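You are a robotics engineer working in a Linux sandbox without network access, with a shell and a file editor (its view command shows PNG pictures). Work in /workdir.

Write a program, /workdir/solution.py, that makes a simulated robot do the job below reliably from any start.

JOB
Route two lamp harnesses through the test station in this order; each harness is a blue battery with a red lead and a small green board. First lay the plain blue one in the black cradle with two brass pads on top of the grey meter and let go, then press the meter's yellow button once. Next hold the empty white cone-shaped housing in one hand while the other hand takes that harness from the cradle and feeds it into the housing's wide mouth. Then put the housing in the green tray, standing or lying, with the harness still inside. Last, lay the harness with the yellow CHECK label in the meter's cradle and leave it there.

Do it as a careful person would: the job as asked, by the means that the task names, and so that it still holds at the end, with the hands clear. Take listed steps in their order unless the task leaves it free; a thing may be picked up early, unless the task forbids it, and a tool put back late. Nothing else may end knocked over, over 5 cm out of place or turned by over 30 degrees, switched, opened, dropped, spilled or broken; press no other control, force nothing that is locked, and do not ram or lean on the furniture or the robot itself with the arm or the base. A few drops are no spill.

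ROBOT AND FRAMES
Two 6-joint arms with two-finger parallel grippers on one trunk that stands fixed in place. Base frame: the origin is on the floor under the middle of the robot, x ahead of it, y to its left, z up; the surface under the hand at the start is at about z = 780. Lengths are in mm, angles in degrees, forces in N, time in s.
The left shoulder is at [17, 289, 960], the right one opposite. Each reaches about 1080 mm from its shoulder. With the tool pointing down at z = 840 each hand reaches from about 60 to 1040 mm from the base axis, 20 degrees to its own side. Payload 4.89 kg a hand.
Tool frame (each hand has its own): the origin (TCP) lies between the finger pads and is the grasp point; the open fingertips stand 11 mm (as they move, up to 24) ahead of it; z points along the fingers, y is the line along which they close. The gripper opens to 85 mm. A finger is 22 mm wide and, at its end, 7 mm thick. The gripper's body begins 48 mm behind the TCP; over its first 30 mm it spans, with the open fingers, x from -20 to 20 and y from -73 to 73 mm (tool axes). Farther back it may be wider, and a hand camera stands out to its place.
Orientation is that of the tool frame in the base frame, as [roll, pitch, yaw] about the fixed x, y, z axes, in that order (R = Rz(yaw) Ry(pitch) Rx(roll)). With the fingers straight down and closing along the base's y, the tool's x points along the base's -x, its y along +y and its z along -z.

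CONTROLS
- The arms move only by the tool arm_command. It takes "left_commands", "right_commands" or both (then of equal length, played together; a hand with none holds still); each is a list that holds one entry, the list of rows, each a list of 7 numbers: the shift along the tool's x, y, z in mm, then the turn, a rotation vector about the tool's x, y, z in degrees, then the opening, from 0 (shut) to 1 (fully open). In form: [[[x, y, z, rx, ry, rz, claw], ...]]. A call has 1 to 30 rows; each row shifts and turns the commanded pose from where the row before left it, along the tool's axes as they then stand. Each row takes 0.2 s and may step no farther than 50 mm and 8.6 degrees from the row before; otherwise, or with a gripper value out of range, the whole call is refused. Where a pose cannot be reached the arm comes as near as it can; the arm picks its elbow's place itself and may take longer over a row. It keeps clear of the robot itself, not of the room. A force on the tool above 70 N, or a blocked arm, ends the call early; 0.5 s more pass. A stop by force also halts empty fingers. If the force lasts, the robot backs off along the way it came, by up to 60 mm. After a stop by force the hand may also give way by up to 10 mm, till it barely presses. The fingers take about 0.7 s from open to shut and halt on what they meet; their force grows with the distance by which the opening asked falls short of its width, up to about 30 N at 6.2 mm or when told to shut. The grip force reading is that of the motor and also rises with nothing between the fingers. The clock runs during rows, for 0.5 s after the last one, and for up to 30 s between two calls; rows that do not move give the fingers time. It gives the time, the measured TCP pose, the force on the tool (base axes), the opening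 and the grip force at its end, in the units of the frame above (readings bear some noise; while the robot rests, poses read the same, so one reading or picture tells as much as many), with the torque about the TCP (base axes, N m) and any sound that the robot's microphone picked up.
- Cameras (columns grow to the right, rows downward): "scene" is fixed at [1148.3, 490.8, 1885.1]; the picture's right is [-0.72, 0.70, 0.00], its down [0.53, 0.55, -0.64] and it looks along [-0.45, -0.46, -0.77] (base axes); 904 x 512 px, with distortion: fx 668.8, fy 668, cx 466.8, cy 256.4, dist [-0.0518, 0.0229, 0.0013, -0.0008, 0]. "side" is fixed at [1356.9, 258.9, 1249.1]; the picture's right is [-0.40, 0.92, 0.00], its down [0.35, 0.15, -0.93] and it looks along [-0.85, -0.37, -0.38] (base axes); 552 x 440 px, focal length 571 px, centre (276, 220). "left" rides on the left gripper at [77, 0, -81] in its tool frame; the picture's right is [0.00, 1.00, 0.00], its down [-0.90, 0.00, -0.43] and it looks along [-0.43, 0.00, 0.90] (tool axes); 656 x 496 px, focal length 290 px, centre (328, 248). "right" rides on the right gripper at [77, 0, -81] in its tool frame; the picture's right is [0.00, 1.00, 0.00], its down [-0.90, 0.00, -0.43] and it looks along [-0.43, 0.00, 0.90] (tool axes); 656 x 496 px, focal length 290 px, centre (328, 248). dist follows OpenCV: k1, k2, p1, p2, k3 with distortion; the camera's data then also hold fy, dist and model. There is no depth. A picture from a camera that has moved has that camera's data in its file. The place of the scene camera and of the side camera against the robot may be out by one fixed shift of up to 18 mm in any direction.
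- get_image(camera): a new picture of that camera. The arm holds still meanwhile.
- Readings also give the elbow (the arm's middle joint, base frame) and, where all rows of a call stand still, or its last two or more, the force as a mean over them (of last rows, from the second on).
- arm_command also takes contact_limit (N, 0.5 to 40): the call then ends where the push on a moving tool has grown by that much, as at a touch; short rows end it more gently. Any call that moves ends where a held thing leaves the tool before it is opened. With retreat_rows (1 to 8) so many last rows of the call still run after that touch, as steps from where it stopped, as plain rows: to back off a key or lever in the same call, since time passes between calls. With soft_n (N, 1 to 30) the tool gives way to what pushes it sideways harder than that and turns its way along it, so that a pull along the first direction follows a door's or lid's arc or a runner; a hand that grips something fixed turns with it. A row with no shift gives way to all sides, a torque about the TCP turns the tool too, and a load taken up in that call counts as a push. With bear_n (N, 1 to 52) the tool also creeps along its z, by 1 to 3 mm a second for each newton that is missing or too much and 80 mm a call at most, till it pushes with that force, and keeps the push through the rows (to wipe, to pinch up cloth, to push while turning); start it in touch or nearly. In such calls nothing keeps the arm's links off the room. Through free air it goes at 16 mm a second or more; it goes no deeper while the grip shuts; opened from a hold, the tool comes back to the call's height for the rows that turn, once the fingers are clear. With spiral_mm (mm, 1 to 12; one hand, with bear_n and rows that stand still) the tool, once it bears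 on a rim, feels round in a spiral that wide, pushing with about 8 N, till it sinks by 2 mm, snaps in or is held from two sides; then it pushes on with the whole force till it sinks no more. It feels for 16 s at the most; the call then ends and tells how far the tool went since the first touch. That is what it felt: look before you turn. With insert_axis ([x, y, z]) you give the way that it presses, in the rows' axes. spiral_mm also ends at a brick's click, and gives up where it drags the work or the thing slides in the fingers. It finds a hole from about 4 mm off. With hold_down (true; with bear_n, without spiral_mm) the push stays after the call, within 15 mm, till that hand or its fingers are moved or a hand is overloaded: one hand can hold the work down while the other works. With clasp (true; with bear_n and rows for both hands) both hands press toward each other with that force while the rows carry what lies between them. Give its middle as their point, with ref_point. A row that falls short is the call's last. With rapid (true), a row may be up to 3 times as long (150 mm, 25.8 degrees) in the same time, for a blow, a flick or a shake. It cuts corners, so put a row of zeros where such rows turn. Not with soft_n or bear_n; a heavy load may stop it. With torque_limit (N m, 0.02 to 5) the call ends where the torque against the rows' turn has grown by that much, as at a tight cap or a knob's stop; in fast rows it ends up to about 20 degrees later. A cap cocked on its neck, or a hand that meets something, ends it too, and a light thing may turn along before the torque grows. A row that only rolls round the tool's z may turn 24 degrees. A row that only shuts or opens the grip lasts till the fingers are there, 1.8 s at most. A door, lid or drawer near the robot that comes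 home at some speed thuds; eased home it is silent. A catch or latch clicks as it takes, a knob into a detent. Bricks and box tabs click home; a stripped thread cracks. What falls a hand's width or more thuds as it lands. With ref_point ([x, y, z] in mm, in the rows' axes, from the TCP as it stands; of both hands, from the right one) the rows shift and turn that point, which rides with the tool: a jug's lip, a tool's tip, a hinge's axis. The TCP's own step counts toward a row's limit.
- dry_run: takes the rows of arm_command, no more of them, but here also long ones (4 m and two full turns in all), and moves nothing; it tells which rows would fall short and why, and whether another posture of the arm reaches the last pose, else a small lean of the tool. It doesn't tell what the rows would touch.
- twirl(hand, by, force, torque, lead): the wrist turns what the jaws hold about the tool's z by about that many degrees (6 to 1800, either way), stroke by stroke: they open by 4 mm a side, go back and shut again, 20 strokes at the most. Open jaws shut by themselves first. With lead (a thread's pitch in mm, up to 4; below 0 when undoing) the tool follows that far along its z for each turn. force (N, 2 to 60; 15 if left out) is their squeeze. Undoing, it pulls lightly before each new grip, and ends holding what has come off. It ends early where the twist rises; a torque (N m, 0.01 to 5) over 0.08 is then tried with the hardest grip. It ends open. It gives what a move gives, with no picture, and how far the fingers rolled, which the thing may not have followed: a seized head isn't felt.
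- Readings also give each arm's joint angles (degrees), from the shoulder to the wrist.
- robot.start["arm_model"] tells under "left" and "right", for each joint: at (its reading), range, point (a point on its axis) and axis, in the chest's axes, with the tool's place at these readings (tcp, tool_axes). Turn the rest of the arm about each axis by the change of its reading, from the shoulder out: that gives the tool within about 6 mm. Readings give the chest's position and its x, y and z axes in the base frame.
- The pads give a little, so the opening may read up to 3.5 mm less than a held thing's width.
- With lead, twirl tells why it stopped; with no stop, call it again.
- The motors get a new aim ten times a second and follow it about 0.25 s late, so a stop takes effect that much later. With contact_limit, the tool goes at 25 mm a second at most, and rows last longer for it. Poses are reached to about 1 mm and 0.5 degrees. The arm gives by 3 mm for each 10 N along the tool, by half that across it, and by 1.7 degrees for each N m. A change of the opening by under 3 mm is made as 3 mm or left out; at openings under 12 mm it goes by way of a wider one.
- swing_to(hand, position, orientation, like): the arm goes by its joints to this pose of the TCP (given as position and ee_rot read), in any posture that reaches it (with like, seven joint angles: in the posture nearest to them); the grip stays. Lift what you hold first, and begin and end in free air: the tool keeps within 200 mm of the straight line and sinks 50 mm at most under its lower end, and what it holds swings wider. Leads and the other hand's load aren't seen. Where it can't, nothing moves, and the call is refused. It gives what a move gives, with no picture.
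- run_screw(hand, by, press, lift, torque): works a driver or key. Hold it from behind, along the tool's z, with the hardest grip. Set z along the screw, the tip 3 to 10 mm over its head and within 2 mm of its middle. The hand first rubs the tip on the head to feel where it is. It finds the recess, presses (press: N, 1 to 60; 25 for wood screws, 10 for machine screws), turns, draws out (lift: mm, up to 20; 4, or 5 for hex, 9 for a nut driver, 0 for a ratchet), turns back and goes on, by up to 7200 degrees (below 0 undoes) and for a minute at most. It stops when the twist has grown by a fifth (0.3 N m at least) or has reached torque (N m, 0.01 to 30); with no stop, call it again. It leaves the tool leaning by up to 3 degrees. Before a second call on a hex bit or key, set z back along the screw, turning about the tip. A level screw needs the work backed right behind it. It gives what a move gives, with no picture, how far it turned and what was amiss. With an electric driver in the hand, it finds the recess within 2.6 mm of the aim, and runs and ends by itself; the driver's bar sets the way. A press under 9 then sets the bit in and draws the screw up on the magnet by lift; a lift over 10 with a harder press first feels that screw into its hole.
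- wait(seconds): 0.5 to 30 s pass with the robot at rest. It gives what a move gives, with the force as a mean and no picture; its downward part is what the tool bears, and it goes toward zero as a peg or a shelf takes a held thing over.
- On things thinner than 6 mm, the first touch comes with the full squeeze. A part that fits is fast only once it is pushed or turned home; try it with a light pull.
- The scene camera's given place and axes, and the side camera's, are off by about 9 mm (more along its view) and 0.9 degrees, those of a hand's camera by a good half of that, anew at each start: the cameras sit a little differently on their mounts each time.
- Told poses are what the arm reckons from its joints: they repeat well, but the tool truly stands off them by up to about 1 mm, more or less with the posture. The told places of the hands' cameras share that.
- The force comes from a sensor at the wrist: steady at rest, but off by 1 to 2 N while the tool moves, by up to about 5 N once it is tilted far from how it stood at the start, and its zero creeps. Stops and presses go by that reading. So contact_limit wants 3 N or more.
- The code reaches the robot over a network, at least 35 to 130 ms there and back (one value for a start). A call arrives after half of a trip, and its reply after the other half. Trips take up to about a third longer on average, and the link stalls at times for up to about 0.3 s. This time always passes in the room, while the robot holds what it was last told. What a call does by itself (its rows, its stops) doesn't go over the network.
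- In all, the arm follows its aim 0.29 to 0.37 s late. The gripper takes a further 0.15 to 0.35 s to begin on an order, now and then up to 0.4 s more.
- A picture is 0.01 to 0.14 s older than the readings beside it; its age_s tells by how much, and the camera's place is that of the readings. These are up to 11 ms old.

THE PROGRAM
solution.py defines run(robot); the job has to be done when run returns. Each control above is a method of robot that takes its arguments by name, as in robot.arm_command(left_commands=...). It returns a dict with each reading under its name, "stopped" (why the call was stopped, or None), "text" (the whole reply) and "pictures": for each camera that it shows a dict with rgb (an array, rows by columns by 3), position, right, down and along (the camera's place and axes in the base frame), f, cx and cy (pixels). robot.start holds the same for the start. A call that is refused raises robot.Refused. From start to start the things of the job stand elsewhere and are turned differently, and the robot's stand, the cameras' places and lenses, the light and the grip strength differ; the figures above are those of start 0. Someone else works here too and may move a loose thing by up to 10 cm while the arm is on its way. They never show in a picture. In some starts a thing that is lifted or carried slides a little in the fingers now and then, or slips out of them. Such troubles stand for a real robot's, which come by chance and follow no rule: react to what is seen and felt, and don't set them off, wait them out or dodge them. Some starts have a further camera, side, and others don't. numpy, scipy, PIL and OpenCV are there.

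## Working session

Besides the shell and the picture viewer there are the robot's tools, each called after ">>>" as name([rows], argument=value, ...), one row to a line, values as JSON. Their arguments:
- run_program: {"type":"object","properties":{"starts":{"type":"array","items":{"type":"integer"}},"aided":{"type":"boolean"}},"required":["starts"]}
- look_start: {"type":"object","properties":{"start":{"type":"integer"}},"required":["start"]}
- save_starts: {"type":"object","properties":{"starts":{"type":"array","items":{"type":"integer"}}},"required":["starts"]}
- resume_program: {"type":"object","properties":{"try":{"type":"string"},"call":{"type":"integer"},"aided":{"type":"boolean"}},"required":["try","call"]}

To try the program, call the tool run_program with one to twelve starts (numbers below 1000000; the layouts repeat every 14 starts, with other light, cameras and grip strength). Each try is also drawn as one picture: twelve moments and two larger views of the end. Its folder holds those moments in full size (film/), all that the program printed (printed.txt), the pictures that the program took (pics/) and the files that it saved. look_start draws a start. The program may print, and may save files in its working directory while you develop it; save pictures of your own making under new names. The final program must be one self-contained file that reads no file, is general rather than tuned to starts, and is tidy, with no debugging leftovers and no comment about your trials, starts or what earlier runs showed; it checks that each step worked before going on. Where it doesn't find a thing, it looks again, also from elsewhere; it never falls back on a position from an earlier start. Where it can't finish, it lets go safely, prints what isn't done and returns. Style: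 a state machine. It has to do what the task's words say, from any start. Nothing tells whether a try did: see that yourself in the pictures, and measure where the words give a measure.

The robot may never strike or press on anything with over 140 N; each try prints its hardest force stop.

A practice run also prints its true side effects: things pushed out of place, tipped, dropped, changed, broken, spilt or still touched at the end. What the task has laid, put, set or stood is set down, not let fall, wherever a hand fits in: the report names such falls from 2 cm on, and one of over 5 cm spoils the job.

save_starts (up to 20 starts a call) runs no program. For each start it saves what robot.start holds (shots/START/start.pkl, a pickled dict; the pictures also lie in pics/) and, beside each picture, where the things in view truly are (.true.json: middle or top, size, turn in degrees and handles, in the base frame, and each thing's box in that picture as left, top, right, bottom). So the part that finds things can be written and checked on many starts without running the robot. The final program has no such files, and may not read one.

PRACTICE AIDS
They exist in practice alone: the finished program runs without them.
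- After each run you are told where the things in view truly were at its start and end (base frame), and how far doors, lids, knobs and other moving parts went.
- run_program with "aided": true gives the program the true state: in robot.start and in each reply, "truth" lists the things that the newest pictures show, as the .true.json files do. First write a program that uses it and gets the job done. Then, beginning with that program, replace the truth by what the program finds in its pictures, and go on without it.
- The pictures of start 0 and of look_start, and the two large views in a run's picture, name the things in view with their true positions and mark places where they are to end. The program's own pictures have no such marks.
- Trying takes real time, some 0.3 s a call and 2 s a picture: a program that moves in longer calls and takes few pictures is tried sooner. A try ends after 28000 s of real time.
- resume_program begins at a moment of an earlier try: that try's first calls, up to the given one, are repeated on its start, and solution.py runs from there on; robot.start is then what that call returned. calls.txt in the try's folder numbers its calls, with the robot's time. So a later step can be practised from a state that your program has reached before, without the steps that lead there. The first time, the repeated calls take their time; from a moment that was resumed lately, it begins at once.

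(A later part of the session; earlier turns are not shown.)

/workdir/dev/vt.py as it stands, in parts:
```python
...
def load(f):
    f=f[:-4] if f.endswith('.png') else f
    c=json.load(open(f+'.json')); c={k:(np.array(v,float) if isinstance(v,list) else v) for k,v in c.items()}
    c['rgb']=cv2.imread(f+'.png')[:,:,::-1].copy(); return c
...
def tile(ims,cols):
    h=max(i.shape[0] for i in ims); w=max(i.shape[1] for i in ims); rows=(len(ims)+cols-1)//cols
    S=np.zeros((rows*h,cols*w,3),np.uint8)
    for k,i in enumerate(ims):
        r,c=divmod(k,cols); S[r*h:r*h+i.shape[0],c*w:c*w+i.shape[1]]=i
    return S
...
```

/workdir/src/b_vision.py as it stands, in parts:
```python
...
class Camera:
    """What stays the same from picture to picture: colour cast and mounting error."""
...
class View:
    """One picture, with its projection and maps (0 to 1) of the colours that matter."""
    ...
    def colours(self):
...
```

```bash
cd /workdir; ls; ls src dev runs; wc -l src/* dev/*; cat src/a_head.py
```

```text
crop.py
dev
pics
runs
sheet.py
shots
show_truth.py
solution.py
src
start0
v
dev:
cal.py
e1.py
e2.py
e3.py
e4.py
kin.py
t.py
tv.py
vt.py
xlib.py

runs:
002_start0
003_start0
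004_start0
005_start2
006_start2

src:
a_head.py
b_vision.py
  242 src/a_head.py
  286 src/b_vision.py
   55 dev/cal.py
   19 dev/e1.py
   25 dev/e2.py
   37 dev/e3.py
   25 dev/e4.py
   43 dev/kin.py
   19 dev/t.py
   20 dev/tv.py
   40 dev/vt.py
   70 dev/xlib.py
  881 total
"""Route two lamp harnesses through the test station.

One hand, the feeder, lays the plain harness in the meter's cradle, presses the
button, takes the harness again and feeds it into the housing, which the other
hand, the holder, holds by its rim and then stands in the tray.  Last, the
harness with the CHECK label is laid in the cradle.

The file has four parts: seeing, the arms, planning, and the state machine.
Lengths are in mm, angles in degrees and forces in N, in the robot's base frame.
"""
from dataclasses import dataclass, replace
from enum import Enum, auto
from functools import cached_property
from itertools import product

import cv2
import numpy as np
from scipy.ndimage import map_coordinates
from scipy.optimize import minimize
from scipy.spatial.transform import Rotation

HANDS = ("left", "right")
OTHER = {"left": "right", "right": "left"}
UP = np.array([0.0, 0.0, 1.0])

# Sizes of the things.  Heights are above the bench.
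BENCH = 780.0
CELL_RADIUS, CELL_HALF = 9.0, 32.5
BOARD_ENDS, BOARD_INNER, BOARD_OUTER, BOARD_TOP = (-41.0, 5.0), 15.0, 31.0, 3.7
LEAD_REACH = 51.0
HOUSING_PROFILE = ((0, 33.5), (6, 32.0), (24, 22.5), (60, 16.0), (72, 12.5))  # depth, radius
HOUSING_HEIGHT, RIM_RADIUS, LYING_SLOPE = 72.0, 33.5, 16.3
TRAY_HALF, TRAY_HEIGHT, TRAY_FLOOR = (120.0, 85.0), 50.0, 4.0
TESTER_HALF, TESTER_HEIGHT, SOCKET_HEIGHT = (80.0, 60.0), 70.0, 115.0
# The meter's frame lies in the middle of the cradle, with x pointing away from the button.
METER_MIDDLE, METER_HALF, METER_HEIGHT = (-28.0, 0.0), (76.0, 73.0), 52.0
CRADLE_HALF, CRADLE_FLOOR, CRADLE_RIM = (34.0, 59.0), 56.0, 66.0
PAD_HALF, PAD_OFFSET = (32.0, 19.0), 29.0
BUTTON_PLACE, BUTTON_RADIUS, BUTTON_TOP = (-73.0, -45.0), 9.5, 59.3

OPEN = 85.0
FINGER_HALF = 11.0


# ---------------------------------------------------------------- geometry

def unit(v):
    v = np.asarray(v, float)
    return v / np.linalg.norm(v)


def heading(azimuth, rise=0.0):
    """The unit vector at that azimuth, raised by `rise` above level."""
    a, r = np.radians(azimuth), np.radians(rise)
    return np.array([np.cos(a) * np.cos(r), np.sin(a) * np.cos(r), np.sin(r)])


def azimuth_of(v):
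    return float(np.degrees(np.arctan2(v[1], v[0])))


def angle_between(a, b):
    return float(np.degrees(np.arccos(np.clip(unit(a) @ unit(b), -1, 1))))


def turn(axis, degrees):
    return Rotation.from_rotvec(np.asarray(axis, float) * np.radians(degrees)).as_matrix()


def frame(z, x):
    """The frame with that z axis whose x axis is as near to `x` as can be."""
    z = unit(z)
    x = unit(x - z * (x @ z))
    return np.column_stack([x, np.cross(z, x), z])


def leaning(azimuth, tilt):
    """Tool axes that point down, swung out by `tilt` toward the azimuth, camera uppermost."""
    return frame(heading(azimuth, tilt - 90), heading(azimuth, tilt))


def at_height(xy, height):
    return np.array([xy[0], xy[1], BENCH + height])


def fingertip(gap):
    """How far the fingertips stand ahead of the TCP at that opening."""
    return float(np.interp(gap, [0, 20, 35, 60, 85], [24.0, 23.7, 22.5, 18.5, 11.0]))


def rings(origin, axis, profile, n=16):
    """Points of a body of revolution; the profile lists (distance along the axis, radius)."""
    axes = frame(axis, np.roll(axis, 1) * [1, -1, 1] + [0.1, 0.2, 0.3])
    a = np.linspace(0, 2 * np.pi, n, endpoint=False)
    circle = np.outer(np.cos(a), axes[:, 0]) + np.outer(np.sin(a), axes[:, 1])
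    return np.vstack([origin + d * axis + r * circle for d, r in profile])


def rectangle(centre, yaw, half):
    x, y = heading(yaw) * half[0], heading(yaw + 90) * half[1]
    return centre + np.array([x + y, x - y, -x - y, -x + y])


# ---------------------------------------------------------------- the things

@dataclass(frozen=True)
class Harness:
    centre: np.ndarray
    axis: np.ndarray            # from the lead end to the free end
    side: float = 1.0           # +1 with the board to the right of the axis, -1 to its left
    spread: float = BOARD_OUTER  # how far the board stands out from the axis
    labelled: bool = False

    def parts(self):
        return [rings(self.centre, self.axis, [(-CELL_HALF, CELL_RADIUS), (CELL_HALF, CELL_RADIUS)])]

    def outline(self):
        """Corner points of battery, board and lead as the harness lies."""
        across = self.side * unit(np.cross(self.axis, UP))
        corners = list(product((-CELL_HALF, CELL_HALF), (-CELL_RADIUS, CELL_RADIUS)))
        corners += [(u, self.spread) for u in BOARD_ENDS] + [(-LEAD_REACH, 13.0)]
        return np.array([self.centre + u * self.axis + v * across for u, v in corners])


@dataclass(frozen=True)
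class Housing:
    mouth: np.ndarray           # the middle of the rim
    axis: np.ndarray            # out of the mouth

    @property
    def centre(self):
        return self.mouth - self.axis * HOUSING_HEIGHT / 2

    def parts(self):
        return [rings(self.mouth, -self.axis, piece, 24)
                for piece in (HOUSING_PROFILE[:3], HOUSING_PROFILE[2:])]


@dataclass(frozen=True)
class Box:
    """Something upright and rectangular on the bench."""
    centre: np.ndarray
    yaw: float
    half: tuple
    height: float

    def local(self, points):
        d = np.asarray(points)[..., :2] - self.centre[:2]
        return np.stack([d @ heading(self.yaw)[:2], d @ heading(self.yaw + 90)[:2]], -1)

    def place(self, xy, height):
        return at_height(self.centre + xy[0] * heading(self.yaw) + xy[1] * heading(self.yaw + 90), height)

    def covers(self, point, margin=0.0):
        return bool(np.all(np.abs(self.local(point)) < np.array(self.half) - margin))

    def parts(self):
        return [np.vstack([rectangle(at_height(self.centre, h), self.yaw, self.half) for h in (0, self.height)])]

    def distance(self, points):
        d = np.concatenate([np.abs(self.local(points)) - self.half,
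                            points[..., 2:] - BENCH - self.height], -1)
        return np.linalg.norm(np.maximum(d, 0), axis=-1) + np.minimum(d.max(-1), 0)

    def walls(self, thickness):
        x, y = self.half
        sides = [((s * (x + thickness / 2), 0), (thickness / 2, y + thickness)) for s in (-1, 1)]
        sides += [((0, s * (y + thickness / 2)), (x + thickness, thickness / 2)) for s in (-1, 1)]
        return [Box(self.place(xy, 0), self.yaw, half, self.height) for xy, half in sides]


@dataclass(frozen=True)
class Meter:
    cradle: Box
    button: np.ndarray          # the middle of its top

    @classmethod
    def at(cls, xy, yaw):
        cradle = Box(at_height(xy, CRADLE_FLOOR), yaw, CRADLE_HALF, CRADLE_RIM)
        return cls(cradle, cradle.place(BUTTON_PLACE, BUTTON_TOP))

    @property
    def centre(self):
        return self.cradle.centre

    @property
    def body(self):
        return Box(self.cradle.place(METER_MIDDLE, 0), self.cradle.yaw, METER_HALF, METER_HEIGHT)

    def parts(self):
        pads = [rectangle(self.cradle.place((0, s * PAD_OFFSET), CRADLE_FLOOR), self.cradle.yaw, PAD_HALF)
                for s in (-1, 1)]
        return pads + [rings(self.button, -UP, [(0, BUTTON_RADIUS), (BUTTON_TOP - METER_HEIGHT, BUTTON_RADIUS)])]


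@dataclass
class Bench:
    """What is known to stand or lie on the bench; None for what is unknown or in a hand."""
    meter: Meter = None
    tester: Box = None
    tray: Box = None
    housing: Housing = None
    plain: Harness = None
    suspect: Harness = None

    def tops(self):
        """The raised surfaces on which something may lie, highest first, with their heights."""
        tops = [(self.tester, TESTER_HEIGHT)] if self.tester else []
        tops += [(self.meter.cradle, CRADLE_FLOOR), (self.meter.body, METER_HEIGHT)] if self.meter else []
        return tops + ([(self.tray, TRAY_FLOOR)] if self.tray else [])

    def floor_under(self, point):
        return next((height for box, height in self.tops() if box.covers(point)), 0.0)

    def floor_along(self, view, point, lift):
        """Where something seen at `point` rests, with its middle `lift` above its support."""
        for box, height in self.tops():
            spot = view.slide(point, BENCH + height + lift)
            if box.covers(spot):
                return spot
        return view.slide(point, BENCH + lift)

    def obstacles(self):
        boxes = []
        if self.meter:
            boxes += [self.meter.body, *self.meter.cradle.walls(5),
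                      Box(self.meter.button, 0, (BUTTON_RADIUS,) * 2, BUTTON_TOP)]
        if self.tester:
            x, y = TESTER_HALF
            boxes += [self.tester, replace(self.tester, half=(x - 25, y - 30), height=SOCKET_HEIGHT),
                      replace(self.tester, half=(x, y + 28), height=48)]      # socket, switch
        if self.tray:
            boxes += replace(self.tray, half=(TRAY_HALF[0] - 6, TRAY_HALF[1] - 6)).walls(6)
        if self.housing:
            h = self.housing
            half = (RIM_RADIUS + 12 * (1 - abs(h.axis[2])), RIM_RADIUS - 2)
            boxes.append(Box(h.centre, azimuth_of(h.axis), half, h.centre[2] - BENCH + 40))
        for harness in filter(None, (self.plain, self.suspect)):
            boxes.append(Box(harness.centre, azimuth_of(harness.axis), (CELL_HALF, CELL_RADIUS),
                             harness.centre[2] - BENCH + CELL_RADIUS))
        return boxes
```

```bash
cd /workdir; cat src/b_vision.py
```

```text
# ---------------------------------------------------------------- seeing

def ramp(x, low, high):
    return np.clip((x - low) / (high - low), 0, 1).astype(np.float32)


def sample(image, pixels):
    return map_coordinates(image, [pixels[..., 1] - 0.5, pixels[..., 0] - 0.5], order=1, mode="nearest")


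def climb(score, start, steps, tolerance=0.02):
    """Maximise the score near `start`; return the best parameters and their score."""
    start, steps = np.asarray(start, float), np.asarray(steps, float)
    simplex = np.vstack([np.zeros(len(start)), np.eye(len(start))])
    best = minimize(lambda x: -score(start + x * steps), simplex[0], method="Nelder-Mead",
                    options={"initial_simplex": simplex, "xatol": tolerance, "fatol": 1e-3})
    return start + best.x * steps, -best.fun


class Camera:
    """What stays the same from picture to picture: colour cast and mounting error."""

    def __init__(self, picture):
        small = cv2.resize(picture["rgb"], None, fx=0.125, fy=0.125, interpolation=cv2.INTER_AREA)
        logs = np.log(small.reshape(-1, 3) + 1.0)
        logs = logs[(logs.min(1) > np.log(15)) & (logs.max(1) < np.log(245))]
        tints, grey = logs - logs.mean(1, keepdims=True), np.zeros(3)
        for radius in (0.25, 0.2, 0.15, 0.12, 0.1, 0.08, 0.08):
            near = np.linalg.norm(tints - grey, axis=1) < radius
            if near.any():
                grey = np.median(tints[near], axis=0)
        self.gains = np.exp(-grey).astype(np.float32)
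        self.error = np.zeros(6)    # shift and turn, in the camera's own axes

    def calibrate(self, picture, tcp, axes):
        """Find the mounting error from the edges of the open fingers; tell whether they matched."""
        y, tip = OPEN / 2, fingertip(OPEN)
        rear, inner, outer = tip - 36.6, y + 1.6, y + 6.7
        # from, to, number of points, the way to the brighter side, whether that side is sure
        edges = [((11, inner, rear + 1), (11, inner, tip - 3), 12, (0, 1, 0), True),
                 ((11, outer, rear + 1), (11, outer, tip - 12), 10, (0, -1, 0), True),
                 ((6.6, inner + 1, rear), (6.6, outer - 1, rear), 6, (1, 0, 0), True),
                 ((8, y, tip), (-8, y, tip), 6, (0, 0, -1), False),
                 ((-11, y, tip - 4), (-11, y, rear + 3), 8, (1, 0, 0), False),
                 ((9.3, y + 1, tip - 0.8), (9.3, outer - 1, tip - 0.8), 6, (-1, 0, -1), False)]
        marks, sure = [], []
        for (start, end, n, inward, known), mirror in product(edges, ([1, 1, 1], [1, -1, 1])):
            for point in np.linspace(start, end, n):
                marks.append(np.array([point, point + unit(np.subtract(end, start)), point + inward]) * mirror)
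                sure.append(known)
        marks, sure = tcp + np.array(marks) @ axes.T, np.array(sure)
        view = View(picture, self)
        light = np.log(picture["rgb"].mean(2).astype(np.float32) + 10)
        smooth = {blur: cv2.GaussianBlur(light, (0, 0), blur) for blur in (2.0, 1.0)}

        def match(error, blur):
            view.mount(error)
            on, along, inward = np.moveaxis(view.project(marks), 1, 0)
            normal = (along - on)[:, ::-1] * [1, -1]
            normal *= (blur * np.sign(np.sum(normal * (inward - on), 1)) / np.linalg.norm(normal, axis=1))[:, None]
            step = sample(smooth[blur], on + normal) - sample(smooth[blur], on - normal)
            step = np.where(sure, step, np.abs(step))
            return np.mean(step / (np.abs(step) + 0.4)) - 0.002 * error[3:] @ error[3:]

        grid = np.arange(-12, 12.1, 1.5)
        error = max((np.array([*shift, 0, 0, 0]) for shift in product(grid, grid, np.arange(-18, 18.1, 3))),
                    key=lambda e: match(e, 2.0))
        for blur in (2.0, 1.0):
            error, quality = climb(lambda e: match(e, blur), error, [0.5] * 6, 0.04)
        if quality > 0.36:
            self.error = error
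        return quality > 0.36


class View:
    """One picture, with its projection and maps (0 to 1) of the colours that matter."""

    def __init__(self, picture, camera, spheres=()):
        self.picture, self.gains = picture, camera.gains
        self.size = np.array(picture["rgb"].shape[1::-1])
        self.focal = np.array([picture["f"], picture.get("fy", picture["f"])], float)
        self.middle = np.array([picture["cx"], picture["cy"]], float)
        self.mount(camera.error)
        self.hidden = np.zeros(self.size[::-1], np.uint8)
        for *centre, radius in spheres:
            depth = (centre - self.position) @ self.axes[2]
            pixel = self.project(np.array(centre))
            if depth > radius + 5 and np.abs(pixel).max() < 3000:
                cv2.circle(self.hidden, tuple(map(int, pixel)), int(radius * self.focal[0] / depth), 1, -1)

    def mount(self, error):
        told = np.array([self.picture[k] for k in ("right", "down", "along")], float)
        self.position = np.asarray(self.picture["position"], float) + error[:3] @ told
        self.axes = turn(error[3:], 1).T @ told

    def project(self, points):
        d = (points - self.position) @ self.axes.T
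        flat = d[..., :2] / np.maximum(d[..., 2:], 1.0)
        if self.picture.get("dist") is not None:
            k1, k2, p1, p2, k3 = self.picture["dist"]
            x, y = flat[..., 0], flat[..., 1]
            r = np.minimum(x * x + y * y, 1.2)
            bend = 1 + r * (k1 + r * (k2 + r * k3))
            flat = np.stack([x * bend + 2 * p1 * x * y + p2 * (r + 2 * x * x),
                             y * bend + 2 * p2 * x * y + p1 * (r + 2 * y * y)], -1)
        return flat * self.focal + self.middle

    def slide(self, point, z):
        """The place at height z on the line of sight through `point`."""
        ray = point - self.position
        return self.position + ray * (z - self.position[2]) / ray[2]

    def scale(self, point):
        """Pixels for each mm at that place."""
        return self.focal[0] / max((point - self.position) @ self.axes[2], 20.0)

    def shows(self, pixels):
        inside = np.all((pixels > 1) & (pixels < self.size - 1), -1)
        index = np.clip(pixels, 0, self.size - 1).astype(int)
        return inside & (self.hidden[index[..., 1], index[..., 0]] == 0)

    def share(self, colour, points):
        """How much of that colour lies on the points, counting hidden points as none."""
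        pixels = self.project(points)
        return float(np.mean(sample(self.colours[colour], pixels) * self.shows(pixels)))

    @cached_property
    def colours(self):
        rgb = cv2.GaussianBlur(self.picture["rgb"].astype(np.float32), (0, 0), 0.7) * self.gains
        light = rgb[..., 1]
        red, blue = (np.log((rgb[..., k] + 4) / (light + 4)) for k in (0, 2))
        yellow = ramp(-blue, 0.2, 0.45) * ramp(red, -0.25, -0.1) * ramp(light, 30, 50)
        grey = ramp(-np.hypot(red + 0.03, blue - 0.06), -0.24, -0.14)
        return {"blue": ramp(blue - red, 0.55, 1.05) * ramp(blue, 0.1, 0.3),
                "yellow": yellow,
                "brass": np.maximum(yellow, ramp(light, 170, 210) * ramp(-blue, -0.04, 0.04)),
                "red": ramp(red, 0.1, 0.7) * ramp(blue, -0.4, -0.25),
                "green": ramp(-blue, 0.1, 0.26) * ramp(-red, 0.25, 0.45),
                "white": grey * ramp(light, 45, 90),
                "beige": ramp(-np.hypot(red, blue + 0.04), -0.26, -0.16) * ramp(light, 55, 90)}

    def contrast(self, parts, colours, band):
        """How well the outline of these convex parts follows the edges of the colours, up to 1."""
        sides, hulls = [], []
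        for part in parts:
            hull = cv2.convexHull(self.project(part).astype(np.float32))[:, 0].astype(float)
            edge = np.roll(hull, -1, 0) - hull
            length = np.linalg.norm(edge, axis=1) + 1e-9
            normal = edge[:, ::-1] * [1, -1] / length[:, None]
            ends = np.cumsum(length)
            walk = (np.arange(64) + 0.5) / 64 * ends[-1]
            k = np.searchsorted(ends, walk)
            points = hull[k] + edge[k] * (1 - (ends[k] - walk) / length[k])[:, None]
            sides.append((points - band * normal[k], points + band * normal[k], np.full(64, ends[-1])))
            hulls.append((normal, np.sum(normal * hull, 1)))
        inner, outer, weight = (np.concatenate(s) for s in zip(*sides))
        for normal, offset in hulls:
            weight = weight * ((outer @ normal.T - offset).max(1) > 0)
        step = np.max([sample(self.colours[c], inner) - sample(self.colours[c], outer) for c in colours], 0)
        seen = weight * (self.shows(inner) & self.shows(outer))
        return float(step @ seen / max(seen.sum(), 0.6 * weight.sum(), 1e-9))

    def fit(self, model, starts, steps, colours, blur):
        """Fit model(parameters) to the picture from the best of the starts; return it and its quality.

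        `blur` (mm) tells how far off the starts may be.
        """
        scale = self.scale(model(starts[0]).centre)
        wide, narrow = max(blur * scale, 2.0), max(blur * scale / 4, 1.5)

        def score(band):
            return lambda x: self.contrast(model(x).parts(), colours, band)

        rough, quality = climb(score(wide), max(starts, key=score(wide)), steps, 0.1)
        if quality < 0.3:
            return model(rough), quality
        best, quality = climb(score(narrow), rough, np.array(steps) / 4, 0.1)
        return model(best), quality

    def spots(self, colours, height, inner, outer, near, count):
        """Places at that height where a patch of the colours, about `inner` wide, stands alone."""
        cell = inner / 4
        middle, reach = (np.array([680.0, 0.0]), 520.0) if near is None else (near[:2], 170.0)
        line = np.arange(-reach - outer, reach + outer, cell)
        grid = np.stack(np.broadcast_arrays(middle[0] + line[:, None], middle[1] + line, BENCH + height), -1)
        pixels = self.project(grid)
        paint = np.max([sample(self.colours[c], pixels) for c in colours], 0) * self.shows(pixels)
        answer = cv2.blur(paint, (5, 5)) - cv2.blur(paint, (int(outer / cell) | 1,) * 2)
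        answer[np.abs(grid[..., :2] - middle).max(-1) > reach] = 0
        found = []
        while len(found) < count and answer.max() > 0.12:
            spot = grid[np.unravel_index(answer.argmax(), answer.shape)]
            found.append(spot)
            answer[np.linalg.norm(grid - spot, axis=-1) < outer / 3] = 0
        return found


def best_of(fits, least):
    thing, quality = max(fits, key=lambda f: f[1], default=(None, 0.0))
    return thing if quality > least else None


def find_box(view, half, height, colour, near, least):
    def model(x):
        return Box(at_height(x, 0), x[2], half, height)

    spots = view.spots([colour], height, 1.5 * half[1], 4.5 * half[0], near, 2)
    return best_of([view.fit(model, [(*view.slide(s, BENCH + height / 2)[:2], yaw) for yaw in range(0, 180, 15)],
                             (12, 12, 8), [colour], 16) for s in spots], least)


def find_tray(view, bench, near=None):
    return find_box(view, TRAY_HALF, TRAY_HEIGHT, "green", near, 0.5)


def find_tester(view, bench, near=None):
    return find_box(view, TESTER_HALF, TESTER_HEIGHT, "beige", near, 0.45)


def find_meter(view, bench, near=None):
    fits = [view.fit(lambda x: Meter.at(x, x[2]),
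                     [(*(s + d * heading(yaw + 90))[:2], yaw)
                      for yaw in range(-180, 180, 15) for d in (-PAD_OFFSET, -12, 0, 12, PAD_OFFSET)],
                     (5, 5, 5), ["brass"], 7)
            for s in view.spots(["brass"], CRADLE_FLOOR, 50, 170, near, 4)]
    meter = best_of([f for f in fits if view.share("yellow", f[0].button[None]) > 0.5], 0.5)
    if meter:
        button, _ = climb(lambda xy: view.contrast(replace(meter, button=at_height(xy, BUTTON_TOP)).parts()[2:],
                                                   ["yellow"], 2.0), meter.button[:2], (1, 1))
        meter = replace(meter, button=at_height(button, BUTTON_TOP))
    return meter


def find_housing(view, bench, near=None, fallen=False):
    """The housing standing mouth up or, if it may have fallen, also lying or upside down."""
    fits = []
    for spot in view.spots(["white"], 45, 45, 130, near, 8 if near is None else 4):
        floor = bench.floor_along(view, spot, 45)[2] - BENCH - 45
        seen = view.slide(spot, BENCH + floor + HOUSING_HEIGHT / 2)[:2]

        def lying(x):
            axis = heading(x[2], LYING_SLOPE)
            return Housing(at_height(x, floor + RIM_RADIUS * np.cos(np.radians(LYING_SLOPE))) + 30 * axis * [1, 1, 0],
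                           axis)

        starts = [seen + d for d in product((-10, 0, 10), repeat=2)]
        fits.append(view.fit(lambda x: Housing(at_height(x, floor + HOUSING_HEIGHT), UP), starts, (5, 5), ["white"], 7))
        if fallen:
            fits.append(view.fit(lambda x: Housing(at_height(x, floor), -UP), starts, (5, 5), ["white"], 7))
            fits.append(view.fit(lying, [(*xy, yaw) for xy in starts for yaw in range(0, 360, 20)],
                                 (5, 5, 10), ["white"], 7))
    return best_of(fits, 0.4)


def find_harness(view, bench, near=None, labelled=False):
    fits = []
    for spot in view.spots(["blue"], CELL_RADIUS, 14, 75, near, 8):
        spot = bench.floor_along(view, spot, CELL_RADIUS)
        starts = [(*(spot + d * heading(yaw))[:2], yaw) for yaw in range(0, 360, 15) for d in (0, 13, 26)]
        harness, quality = view.fit(lambda x: Harness(np.array([x[0], x[1], spot[2]]), heading(x[2])),
                                    starts, (3, 3, 6), ["blue", "yellow"], 5)
        ends, waist = ([harness.centre + d * harness.axis for d in stations]
                       for stations in ((-27, -25, 25, 27), range(-14, 15, 2)))
        if (view.share("blue", np.array(ends)) > 0.4
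                and view.share("yellow" if labelled else "blue", np.array(waist)) > 0.4):
            fits.append((harness, quality))
    harness = best_of(fits, 0.45)
    return harness and with_lead(view, replace(harness, labelled=labelled))


def with_lead(view, harness):
    """Tell the ends of a lying battery apart by the red lead, and see where its board is."""
    across = np.cross(harness.axis, UP)
    u, v = np.meshgrid(np.arange(-60.0, 60.1), np.arange(-55.0, 55.1))
    pixels = view.project(harness.centre + u[..., None] * harness.axis + v[..., None] * across - 4 * UP)
    red, green = (sample(view.colours[c], pixels) * view.shows(pixels) for c in ("red", "green"))
    red *= (np.abs(u) > CELL_HALF) & (np.abs(v) < 36)
    if red.sum() < 2:
        return None
    end = np.sign(np.sum(red * np.sign(u)))
    side = np.sign(np.sum(red * (u * end > 0) * v)) or 1.0
    board = (v * side)[(green > 0.5) & (v * side > CELL_RADIUS)]
    spread = np.percentile(board, 98) if 150 < board.size < 1000 else BOARD_OUTER
    return replace(harness, axis=-end * harness.axis, side=-end * side, spread=float(spread))
```

```bash
cd /workdir; cat dev/kin.py dev/xlib.py dev/tv.py dev/vt.py; nproc; free -g
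```

```text
class Kin:
    """Closed-form kinematics of one arm, built from the robot's own arm model."""
    def __init__(self, start, hand):
        m = start["arm_model"][hand]
        keep = [0, 1, 3, 4, 5, 6]
        C = np.array(start["chest axes"], float).T
        o = np.array(start["chest position"], float)
        self.at = np.array(m["at"], float)[keep]
        self.range = np.array(m["range"], float)[keep]
        self.point = np.array(m["point"], float)[keep] @ C.T + o
        self.axis = np.array([unit(a) for a in np.array(m["axis"], float)[keep] @ C.T])
        self.tcp = C @ np.array(m["tcp"], float) + o
        self.R = C @ np.array(m["tool_axes"], float).T
        self.side = 1.0 if hand == "left" else -1.0
        self.base = self.point[0]
        self.L1, self.L2, self.off, self.d5, self.d6 = 425., 392., 134., 100., 242.
    def fk(self, q):
        R, t = np.eye(3), np.zeros(3)
        for p, a, d in zip(self.point, self.axis, np.radians(np.asarray(q) - self.at)):
            Q = Rot.from_rotvec(a * d).as_matrix()
            t = t + R @ (p - Q @ p); R = R @ Q
        return R @ self.tcp + t, R @ self.R
    def ik(self, p, R, flip=False):
        s = self.side
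        z = R[:, 2]; W = p - self.d6 * z - self.base
        d = np.hypot(W[0], W[1])
        if d < self.off + 1: return None
        a = np.arctan2(W[1], W[0]) + s * np.arcsin(self.off / d)
        e = np.array([np.cos(a), np.sin(a), 0]); n = np.array([-e[1], e[0], 0])
        k = np.cross(z, n); sk = np.linalg.norm(k)
        if sk < 1e-3: return None
        k = k / sk * (-1 if flip else 1)
        w = W - self.d5 * k; r, h = w @ e, w[2]
        c = (r*r + h*h - self.L1**2 - self.L2**2) / (2 * self.L1 * self.L2)
        if abs(c) > 1: return None
        q3 = np.arccos(c)
        q2 = np.arctan2(r, h) - np.arctan2(self.L2*np.sin(q3), self.L1 + self.L2*c)
        q4 = q2 + q3 + np.pi/2 - np.arctan2(k @ e, k[2])
        q5 = np.arctan2(np.cross(n, k) @ z, -s * (n @ z))
        q6 = s * np.arctan2(R[:, 1] @ -k, R[:, 0] @ -k)
        q = np.degrees([-s * a, q2, q3, q4, q5, q6])
        q[3] = (q[3] + 76) % 360 - 76
        return q
import numpy as np, cv2, json, time, os
from scipy.spatial.transform import Rotation as Rot
np.set_printoptions(precision=1, suppress=True, linewidth=160)
def unit(v):
    v=np.asarray(v,float); return v/np.linalg.norm(v)
def frame(z,x):
    z=unit(z); x=np.asarray(x,float); x=unit(x-z*(x@z)); return np.column_stack([x,np.cross(z,x),z])
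def tilted(az,tilt,cam_out=True,roll=0):
    a=np.radians(az); t=np.radians(tilt)
    h=np.array([np.cos(a),np.sin(a),0]); z=np.sin(t)*h-np.cos(t)*np.array([0,0,1.]); x=np.cos(t)*h+np.sin(t)*np.array([0,0,1.])
    R=frame(z,x if cam_out else -x)
    return Rot.from_rotvec(h*np.radians(roll)).as_matrix()@R
class X:
    def __init__(s,robot):
        s.r=robot; s.last=robot.start; s.claw={h:min(1,robot.start[h+'_finger_gap']/85) for h in('left','right')}; s.n=0
    def pose(s,h):
        return np.array(s.last[h+'_position'],float),Rot.from_euler('xyz',s.last[h+'_ee_rot'],degrees=True).as_matrix()
    def rows(s,p0,R0,p,R,claw,step=30,ang=7):
        rv=Rot.from_matrix(R0.T@R).as_rotvec()
        n=int(max(1,np.ceil(np.linalg.norm(p-p0)/step),np.ceil(np.degrees(np.linalg.norm(rv))/ang)))
        out=[]
        for k in range(n):
            Rk=R0@Rot.from_rotvec(rv*k/n).as_matrix()
            out.append([*map(float,Rk.T@(p-p0)/n),*map(float,np.degrees(rv)/n),float(claw)])
        return out
    def go(s,h,p=None,R=None,claw=None,step=30,ang=7,quiet=False,**kw):
        p0,R0=s.pose(h); p=p0 if p is None else np.array(p,float); R=R0 if R is None else R
        if claw is not None: s.claw[h]=claw
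        rows=s.rows(p0,R0,p,R,s.claw[h],step,ang)
        for k in range(0,len(rows),30):
            s.last=s.r.arm_command(**{h+'_commands':[rows[k:k+30]]},**kw)
            if s.last['stopped']: break
        p1,R1=s.pose(h)
        if not quiet: print('go',h,p,'err',p1-p,'%.1f'%np.degrees(Rot.from_matrix(R1.T@R).magnitude()),'q',np.array(s.last[h+'_joint angles']),'F',s.last[h+'_force'],'gap',s.last[h+'_finger_gap'],s.last[h+'_grip_force'],'stop',str(s.last['stopped'])[:50],'t',s.last['time_s'])
        return s.last
    def grip(s,h,gap): return s.go(h,claw=gap/85)
    def swing(s,h,p,R,like=None):
        kw={} if like is None else {'like':list(map(float,like))}
        s.last=s.r.swing_to(hand=h,position=list(map(float,p)),orientation=list(map(float,Rot.from_matrix(R).as_euler('xyz',degrees=True))),**kw)
        p1,R1=s.pose(h)
        print('swing',h,np.array(p),'err',p1-p,'q',np.array(s.last[h+'_joint angles']),s.last['stopped'],'t',s.last['time_s'])
    def pic(s,c):
        r=s.r.get_image(camera=c); return r['pictures'][c]
    def sw(s,h,p,R):
        q=s.K[h].ik(np.array(p,float),R); q6=np.clip(q[5],-174,174)
        s.swing(h,np.array(p,float),R,like=[q[0],q[1],0,q[2],q[3],q[4],q6])
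    def hy(s,h,p,R):
        K=s.K[h]; p0,R0=s.pose(h); p=np.array(p,float); q0=K.ik(p0,R0); q1=K.ik(p,R); print('hy',q0,q1)
        n=int(max(np.abs(q1-q0).max()/6,np.linalg.norm(p-p0)/25))+2; rows=[]; pa,Ra=p0,R0
        for k in range(1,n+1):
            t=k/n; pk=p0+(p-p0)*t; Rk=frame(R0[:,2]*(1-t)+R[:,2]*t,[.3,.5,.1]); q=K.ik(pk,Rk); q[5]=q0[5]+(q1[5]-q0[5])*t
            Rk=K.fk(q)[1] if k<n else R
            rows+=s.rows(pa,Ra,pk,Rk,s.claw[h],45,8.4); pa,Ra=pk,Rk
        for k in range(0,len(rows),30):
            s.last=s.r.arm_command(**{h+'_commands':[rows[k:k+30]]})
            if s.last['stopped']: break
        print('hy',len(rows),s.pose(h)[0]-p,s.last[h+'_joint angles'],s.last['stopped'],s.last['time_s'])
    def tr(s,*names):
        for t in s.truth:
            if any(n==t['name'] for n in names) and 'centre' in t: print('   T',t['name'],t['centre'],t.get('yaw'),t.get('tilt'),t.get('pivot',''),t.get('now',''))
    def pic(s,c):
        r=s.r.get_image(camera=c); s.truth=r.get('truth',[]); return r['pictures'][c]
    def look(s,h,target,az,el,dist,up=True):
        a,e=np.radians(az),np.radians(el)
        al=np.array([np.cos(e)*np.cos(a),np.cos(e)*np.sin(a),-np.sin(e)])
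        R=tilted(az,90-el+(25.4 if up else -25.4),up)
        return np.array(target,float)-al*dist-R@np.array([77,0,-81.]),R
def mk(robot):
    x=X(robot); x.K={h:Kin(robot.start,h) for h in('left','right')} if 'arm_model' in robot.start else None
    return x
import sys,time,pickle; sys.path.insert(0,'dev')
import vt
exec(open('src/a_head.py').read()+open('src/b_vision.py').read())
_bo=best_of; Q=[]
def best_of(fits,least):
    Q.append(sorted([round(f[1],2) for f in fits])[::-1][:2]); return _bo(fits,least)
for n in map(int,sys.argv[1:]):
    s=pickle.load(open(f'shots/{n}/start.pkl','rb')); T=vt.truth(n); T['meter']=T['cradle']; T['tester']=T['cradle']+[-5,270,0]
    for cam in('scene','left','right'):
        pic=s['pictures'][cam]; C=Camera(pic); t0=time.time()
        if cam!='scene':
            if not C.calibrate(pic,np.array(s[cam+'_position']),Rotation.from_euler('xyz',s[cam+'_ee_rot'],degrees=True).as_matrix()): print('CALFAIL')
        v=View(pic,C); b=Bench(); out=[]
        for k,f in dict(meter=find_meter,tester=find_tester,tray=find_tray,housing=find_housing,plain=find_harness,check=lambda v,b:find_harness(v,b,labelled=True)).items():
            th=f(v,b); q=Q[-1]
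            if th is None: out.append(f'{k[:2]} --{q[:1]}')
            else:
                e=np.linalg.norm((th.centre-T[k])[:2]); bad=e>35 or (k in('plain','check') and (th.axis[0]<.9 or th.side<0))
                out.append(f"{k[:2]} {'BAD' if bad else ''}{e:.0f}{q}")
        print(n,cam[:2],' '.join(out).replace('0.','.').replace(', ',' '),f'{time.time()-t0:.1f}s')
import numpy as np, cv2, json
np.set_printoptions(precision=1, suppress=True, linewidth=160)
def load(f):
    f=f[:-4] if f.endswith('.png') else f
    c=json.load(open(f+'.json')); c={k:(np.array(v,float) if isinstance(v,list) else v) for k,v in c.items()}
    c['rgb']=cv2.imread(f+'.png')[:,:,::-1].copy(); return c
def proj(c,P):
    d=np.asarray(P,float)-c['position']; z=d@c['along']; x=d@c['right']/z; y=d@c['down']/z
    if 'dist' in c:
        k1,k2,p1,p2,k3=c['dist']; r=x*x+y*y; g=1+k1*r+k2*r*r+k3*r**3
        x,y=x*g+2*p1*x*y+p2*(r+2*x*x),y*g+p1*(r+2*y*y)+2*p2*x*y
    return np.stack([c['cx']+c['f']*x,c['cy']+c.get('fy',c['f'])*y],-1)
def ray(c,u,v):
    return c['along']+c['right']*(u-c['cx'])/c['f']+c['down']*(v-c['cy'])/c['f']
def hit(c,u,v,z):
    d=ray(c,u,v); return c['position']+d*(z-c['position'][2])/d[2]
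def rect(c,o,a,b,ha,hb,s,grid=10):
    o,a,b=map(lambda v:np.array(v,float),(o,a,b))
    A,B=np.meshgrid(np.arange(-ha*s,ha*s+1)/s,np.arange(-hb*s,hb*s+1)/s)
    uv=proj(c,o+A[...,None]*a+B[...,None]*b).astype(np.float32)-0.5
    im=cv2.remap(np.ascontiguousarray(c['rgb'][:,:,::-1]),uv[...,0],uv[...,1],cv2.INTER_CUBIC)
    if grid:
        for i in range(-(ha//grid)*grid,ha+1,grid):
            for j in range(-(hb//grid)*grid,hb+1,grid):
                cv2.circle(im,(int((i+ha)*s),int((j+hb)*s)),2 if i==0 and j==0 else 1,(0,0,255),-1)
    return im
def tile(ims,cols):
    h=max(i.shape[0] for i in ims); w=max(i.shape[1] for i in ims); rows=(len(ims)+cols-1)//cols
    S=np.zeros((rows*h,cols*w,3),np.uint8)
    for k,i in enumerate(ims):
        r,c=divmod(k,cols); S[r*h:r*h+i.shape[0],c*w:c*w+i.shape[1]]=i
    return S
import glob
def truth(n):
    T={}
    for f in sorted(glob.glob(f'shots/{n}/pics/*.true.json')):
        for t in json.load(open(f))['things']:
            T.setdefault(t['name'],t)
    g=lambda k:np.array(T[k].get('centre',T[k].get('top')),float)
    return dict(plain=g('battery'),check=g('suspect battery'),housing=g('empty housing'),tray=g('green pass tray'),cradle=g('meter cradle'),button=g('yellow test button'),tray_yaw=T['green pass tray']['yaw'])
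2
               total        used        free      shared  buff/cache   available
Mem:               3           0           3           0           0           3
Swap:              0           0           0
```

View /workdir/shots/2/pics/000_scene.png

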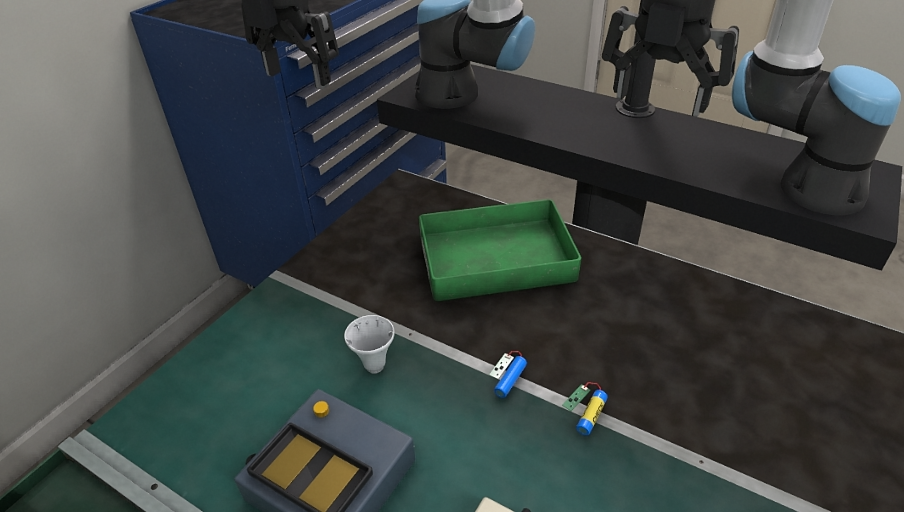

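```bash
cd /workdir; sed -i 's/Q.append(sorted(\[round(f\[1\],2) for f in fits\])/Q.append(sorted([round(float(f[1]),2) for f in fits])/' dev/tv.py; python dev/tv.py 0 1 2 3 7 17; cat sheet.py crop.py
```

```text
0 sc me 11[.9] te --[.16] tr 14[.88 .87] ho 14[.92 .3] pl 12[.85 .85] ch 13[.79 .79] 1.3s
0 le me --[] te --[.2] tr 3[1.0 .02] ho 4[.79 .79] pl 3[.65 .61] ch 3[.75 .75] 1.2s
0 ri me --[.3] te --[.24] tr --[.15] ho 0[.64 .24] pl 2[.76 .76] ch 2[.82 .82] 1.3s
1 sc me 24[.78 .14] te --[.36] tr --[.44] ho --[.31] pl 25[.79 .79] ch 26[.81 .79] 1.3s
1 le me --[] te 27[.46 .27] tr --[.06] ho 2[.65 .65] pl --[] ch --[] 1.2s
1 ri me 7[.55] te --[.28] tr --[.48] ho 2[.57 .26] pl --[.39] ch 4[.69 .67] 1.4s
2 sc me --[] te --[.15] tr 30[.73] ho 23[.76 .29] pl 23[.9 .9] ch 22[.83 .81] 1.3s
2 le me --[] te --[.19] tr 6[1.0] ho --[.27] pl 9[.7 .7] ch 8[.73 .73] 1.4s
2 ri me --[] te --[.25] tr BAD36[.6 .18] ho 3[.61 .26] pl 2[.8 .8] ch --[] 1.0s
3 sc me 9[.83] te --[.41] tr --[.41] ho 8[.85 .37] pl 8[.85 .84] ch 8[.82 .82] 1.4s
3 le me --[] te 4[.74 .24] tr --[] ho 3[.62 .29] pl --[] ch 3[.67 .66] 1.1s
3 ri me 7[.65] te --[.21] tr 4[1.0 .22] ho 3[.77 .28] pl 4[.77 .77] ch 5[.73 .72] 1.5s
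7 sc me --[] te BAD39[.78 .24] tr BAD39[.75 .38] ho --[.28] pl BAD36[.77 .77] ch BAD38[.71 .7] 1.4s
7 le me --[] te --[.43] tr 4[.88 .19] ho 3[.85 .23] pl --[] ch 3[.7 .69] 1.3s
7 ri me --[] te --[.32] tr --[.13] ho --[.26] pl 2[.83 .83] ch --[] 1.0s
17 sc me --[] te 35[.6 .3] tr 29[.88 .3] ho 27[.73 .39] pl 25[.86 .86] ch 24[.75 .75] 1.3s
17 le me --[] te --[.36] tr --[.23] ho --[.33] pl --[] ch 1[.73 .72] 1.2s
17 ri me --[] te --[.24] tr BAD38[.65 .33] ho 3[.58 .26] pl 1[.63 .59] ch --[] 1.3s
import sys,cv2,numpy as np
out=sys.argv[1]; cols=int(sys.argv[2]); sc=float(sys.argv[3])
ims=[cv2.imread(f) for f in sys.argv[4:]]
ims=[cv2.resize(i,None,fx=sc,fy=sc,interpolation=cv2.INTER_AREA if sc<1 else cv2.INTER_CUBIC) for i in ims]
h=max(i.shape[0] for i in ims); w=max(i.shape[1] for i in ims)
rows=(len(ims)+cols-1)//cols
S=np.zeros((rows*h,cols*w,3),np.uint8)
for k,i in enumerate(ims):
    r,c=divmod(k,cols); S[r*h:r*h+i.shape[0],c*w:c*w+i.shape[1]]=i
    cv2.putText(S,sys.argv[4+k][-34:],(c*w+3,r*h+12),0,0.4,(0,255,255),1)
cv2.imwrite(out,S)
import sys,cv2
f,x0,y0,x1,y1,s=sys.argv[1],*map(float,sys.argv[2:7])
out=sys.argv[7] if len(sys.argv)>7 else '/workdir/v/crop.png'
i=cv2.imread(f)[int(y0):int(y1),int(x0):int(x1)]
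cv2.imwrite(out,cv2.resize(i,None,fx=s,fy=s,interpolation=cv2.INTER_CUBIC))
```

```bash
cd /workdir; cat > dev/cm.py <<'E'
import sys,time,pickle; sys.path.insert(0,'dev')
import vt
exec(open('src/a_head.py').read()+open('src/b_vision.py').read())
ims=[]
cols=sys.argv[1].split(',')
for a in sys.argv[2:]:
    n,cam=a.split(':'); s=pickle.load(open(f'shots/{n}/start.pkl','rb'))
    pic=s['pictures'][cam]; C=Camera(pic); v=View(pic,C)
    row=[pic['rgb'][:,:,::-1].copy()]
    for k in range(0,len(cols),3):
        m=np.zeros(pic['rgb'].shape,np.uint8)
        for j,c in enumerate(cols[k:k+3]): m[...,2-j]=v.colours[c]*255
        row.append(m)
    ims+=row
S=vt.tile(ims,len(row)); sc=min(1,1700/S.shape[1]); cv2.imwrite('v/cm.png',cv2.resize(S,None,fx=sc,fy=sc,interpolation=cv2.INTER_AREA))
E
python dev/cm.py brass,green,white 1:scene 3:scene 7:scene
```

```text
(no output)
```

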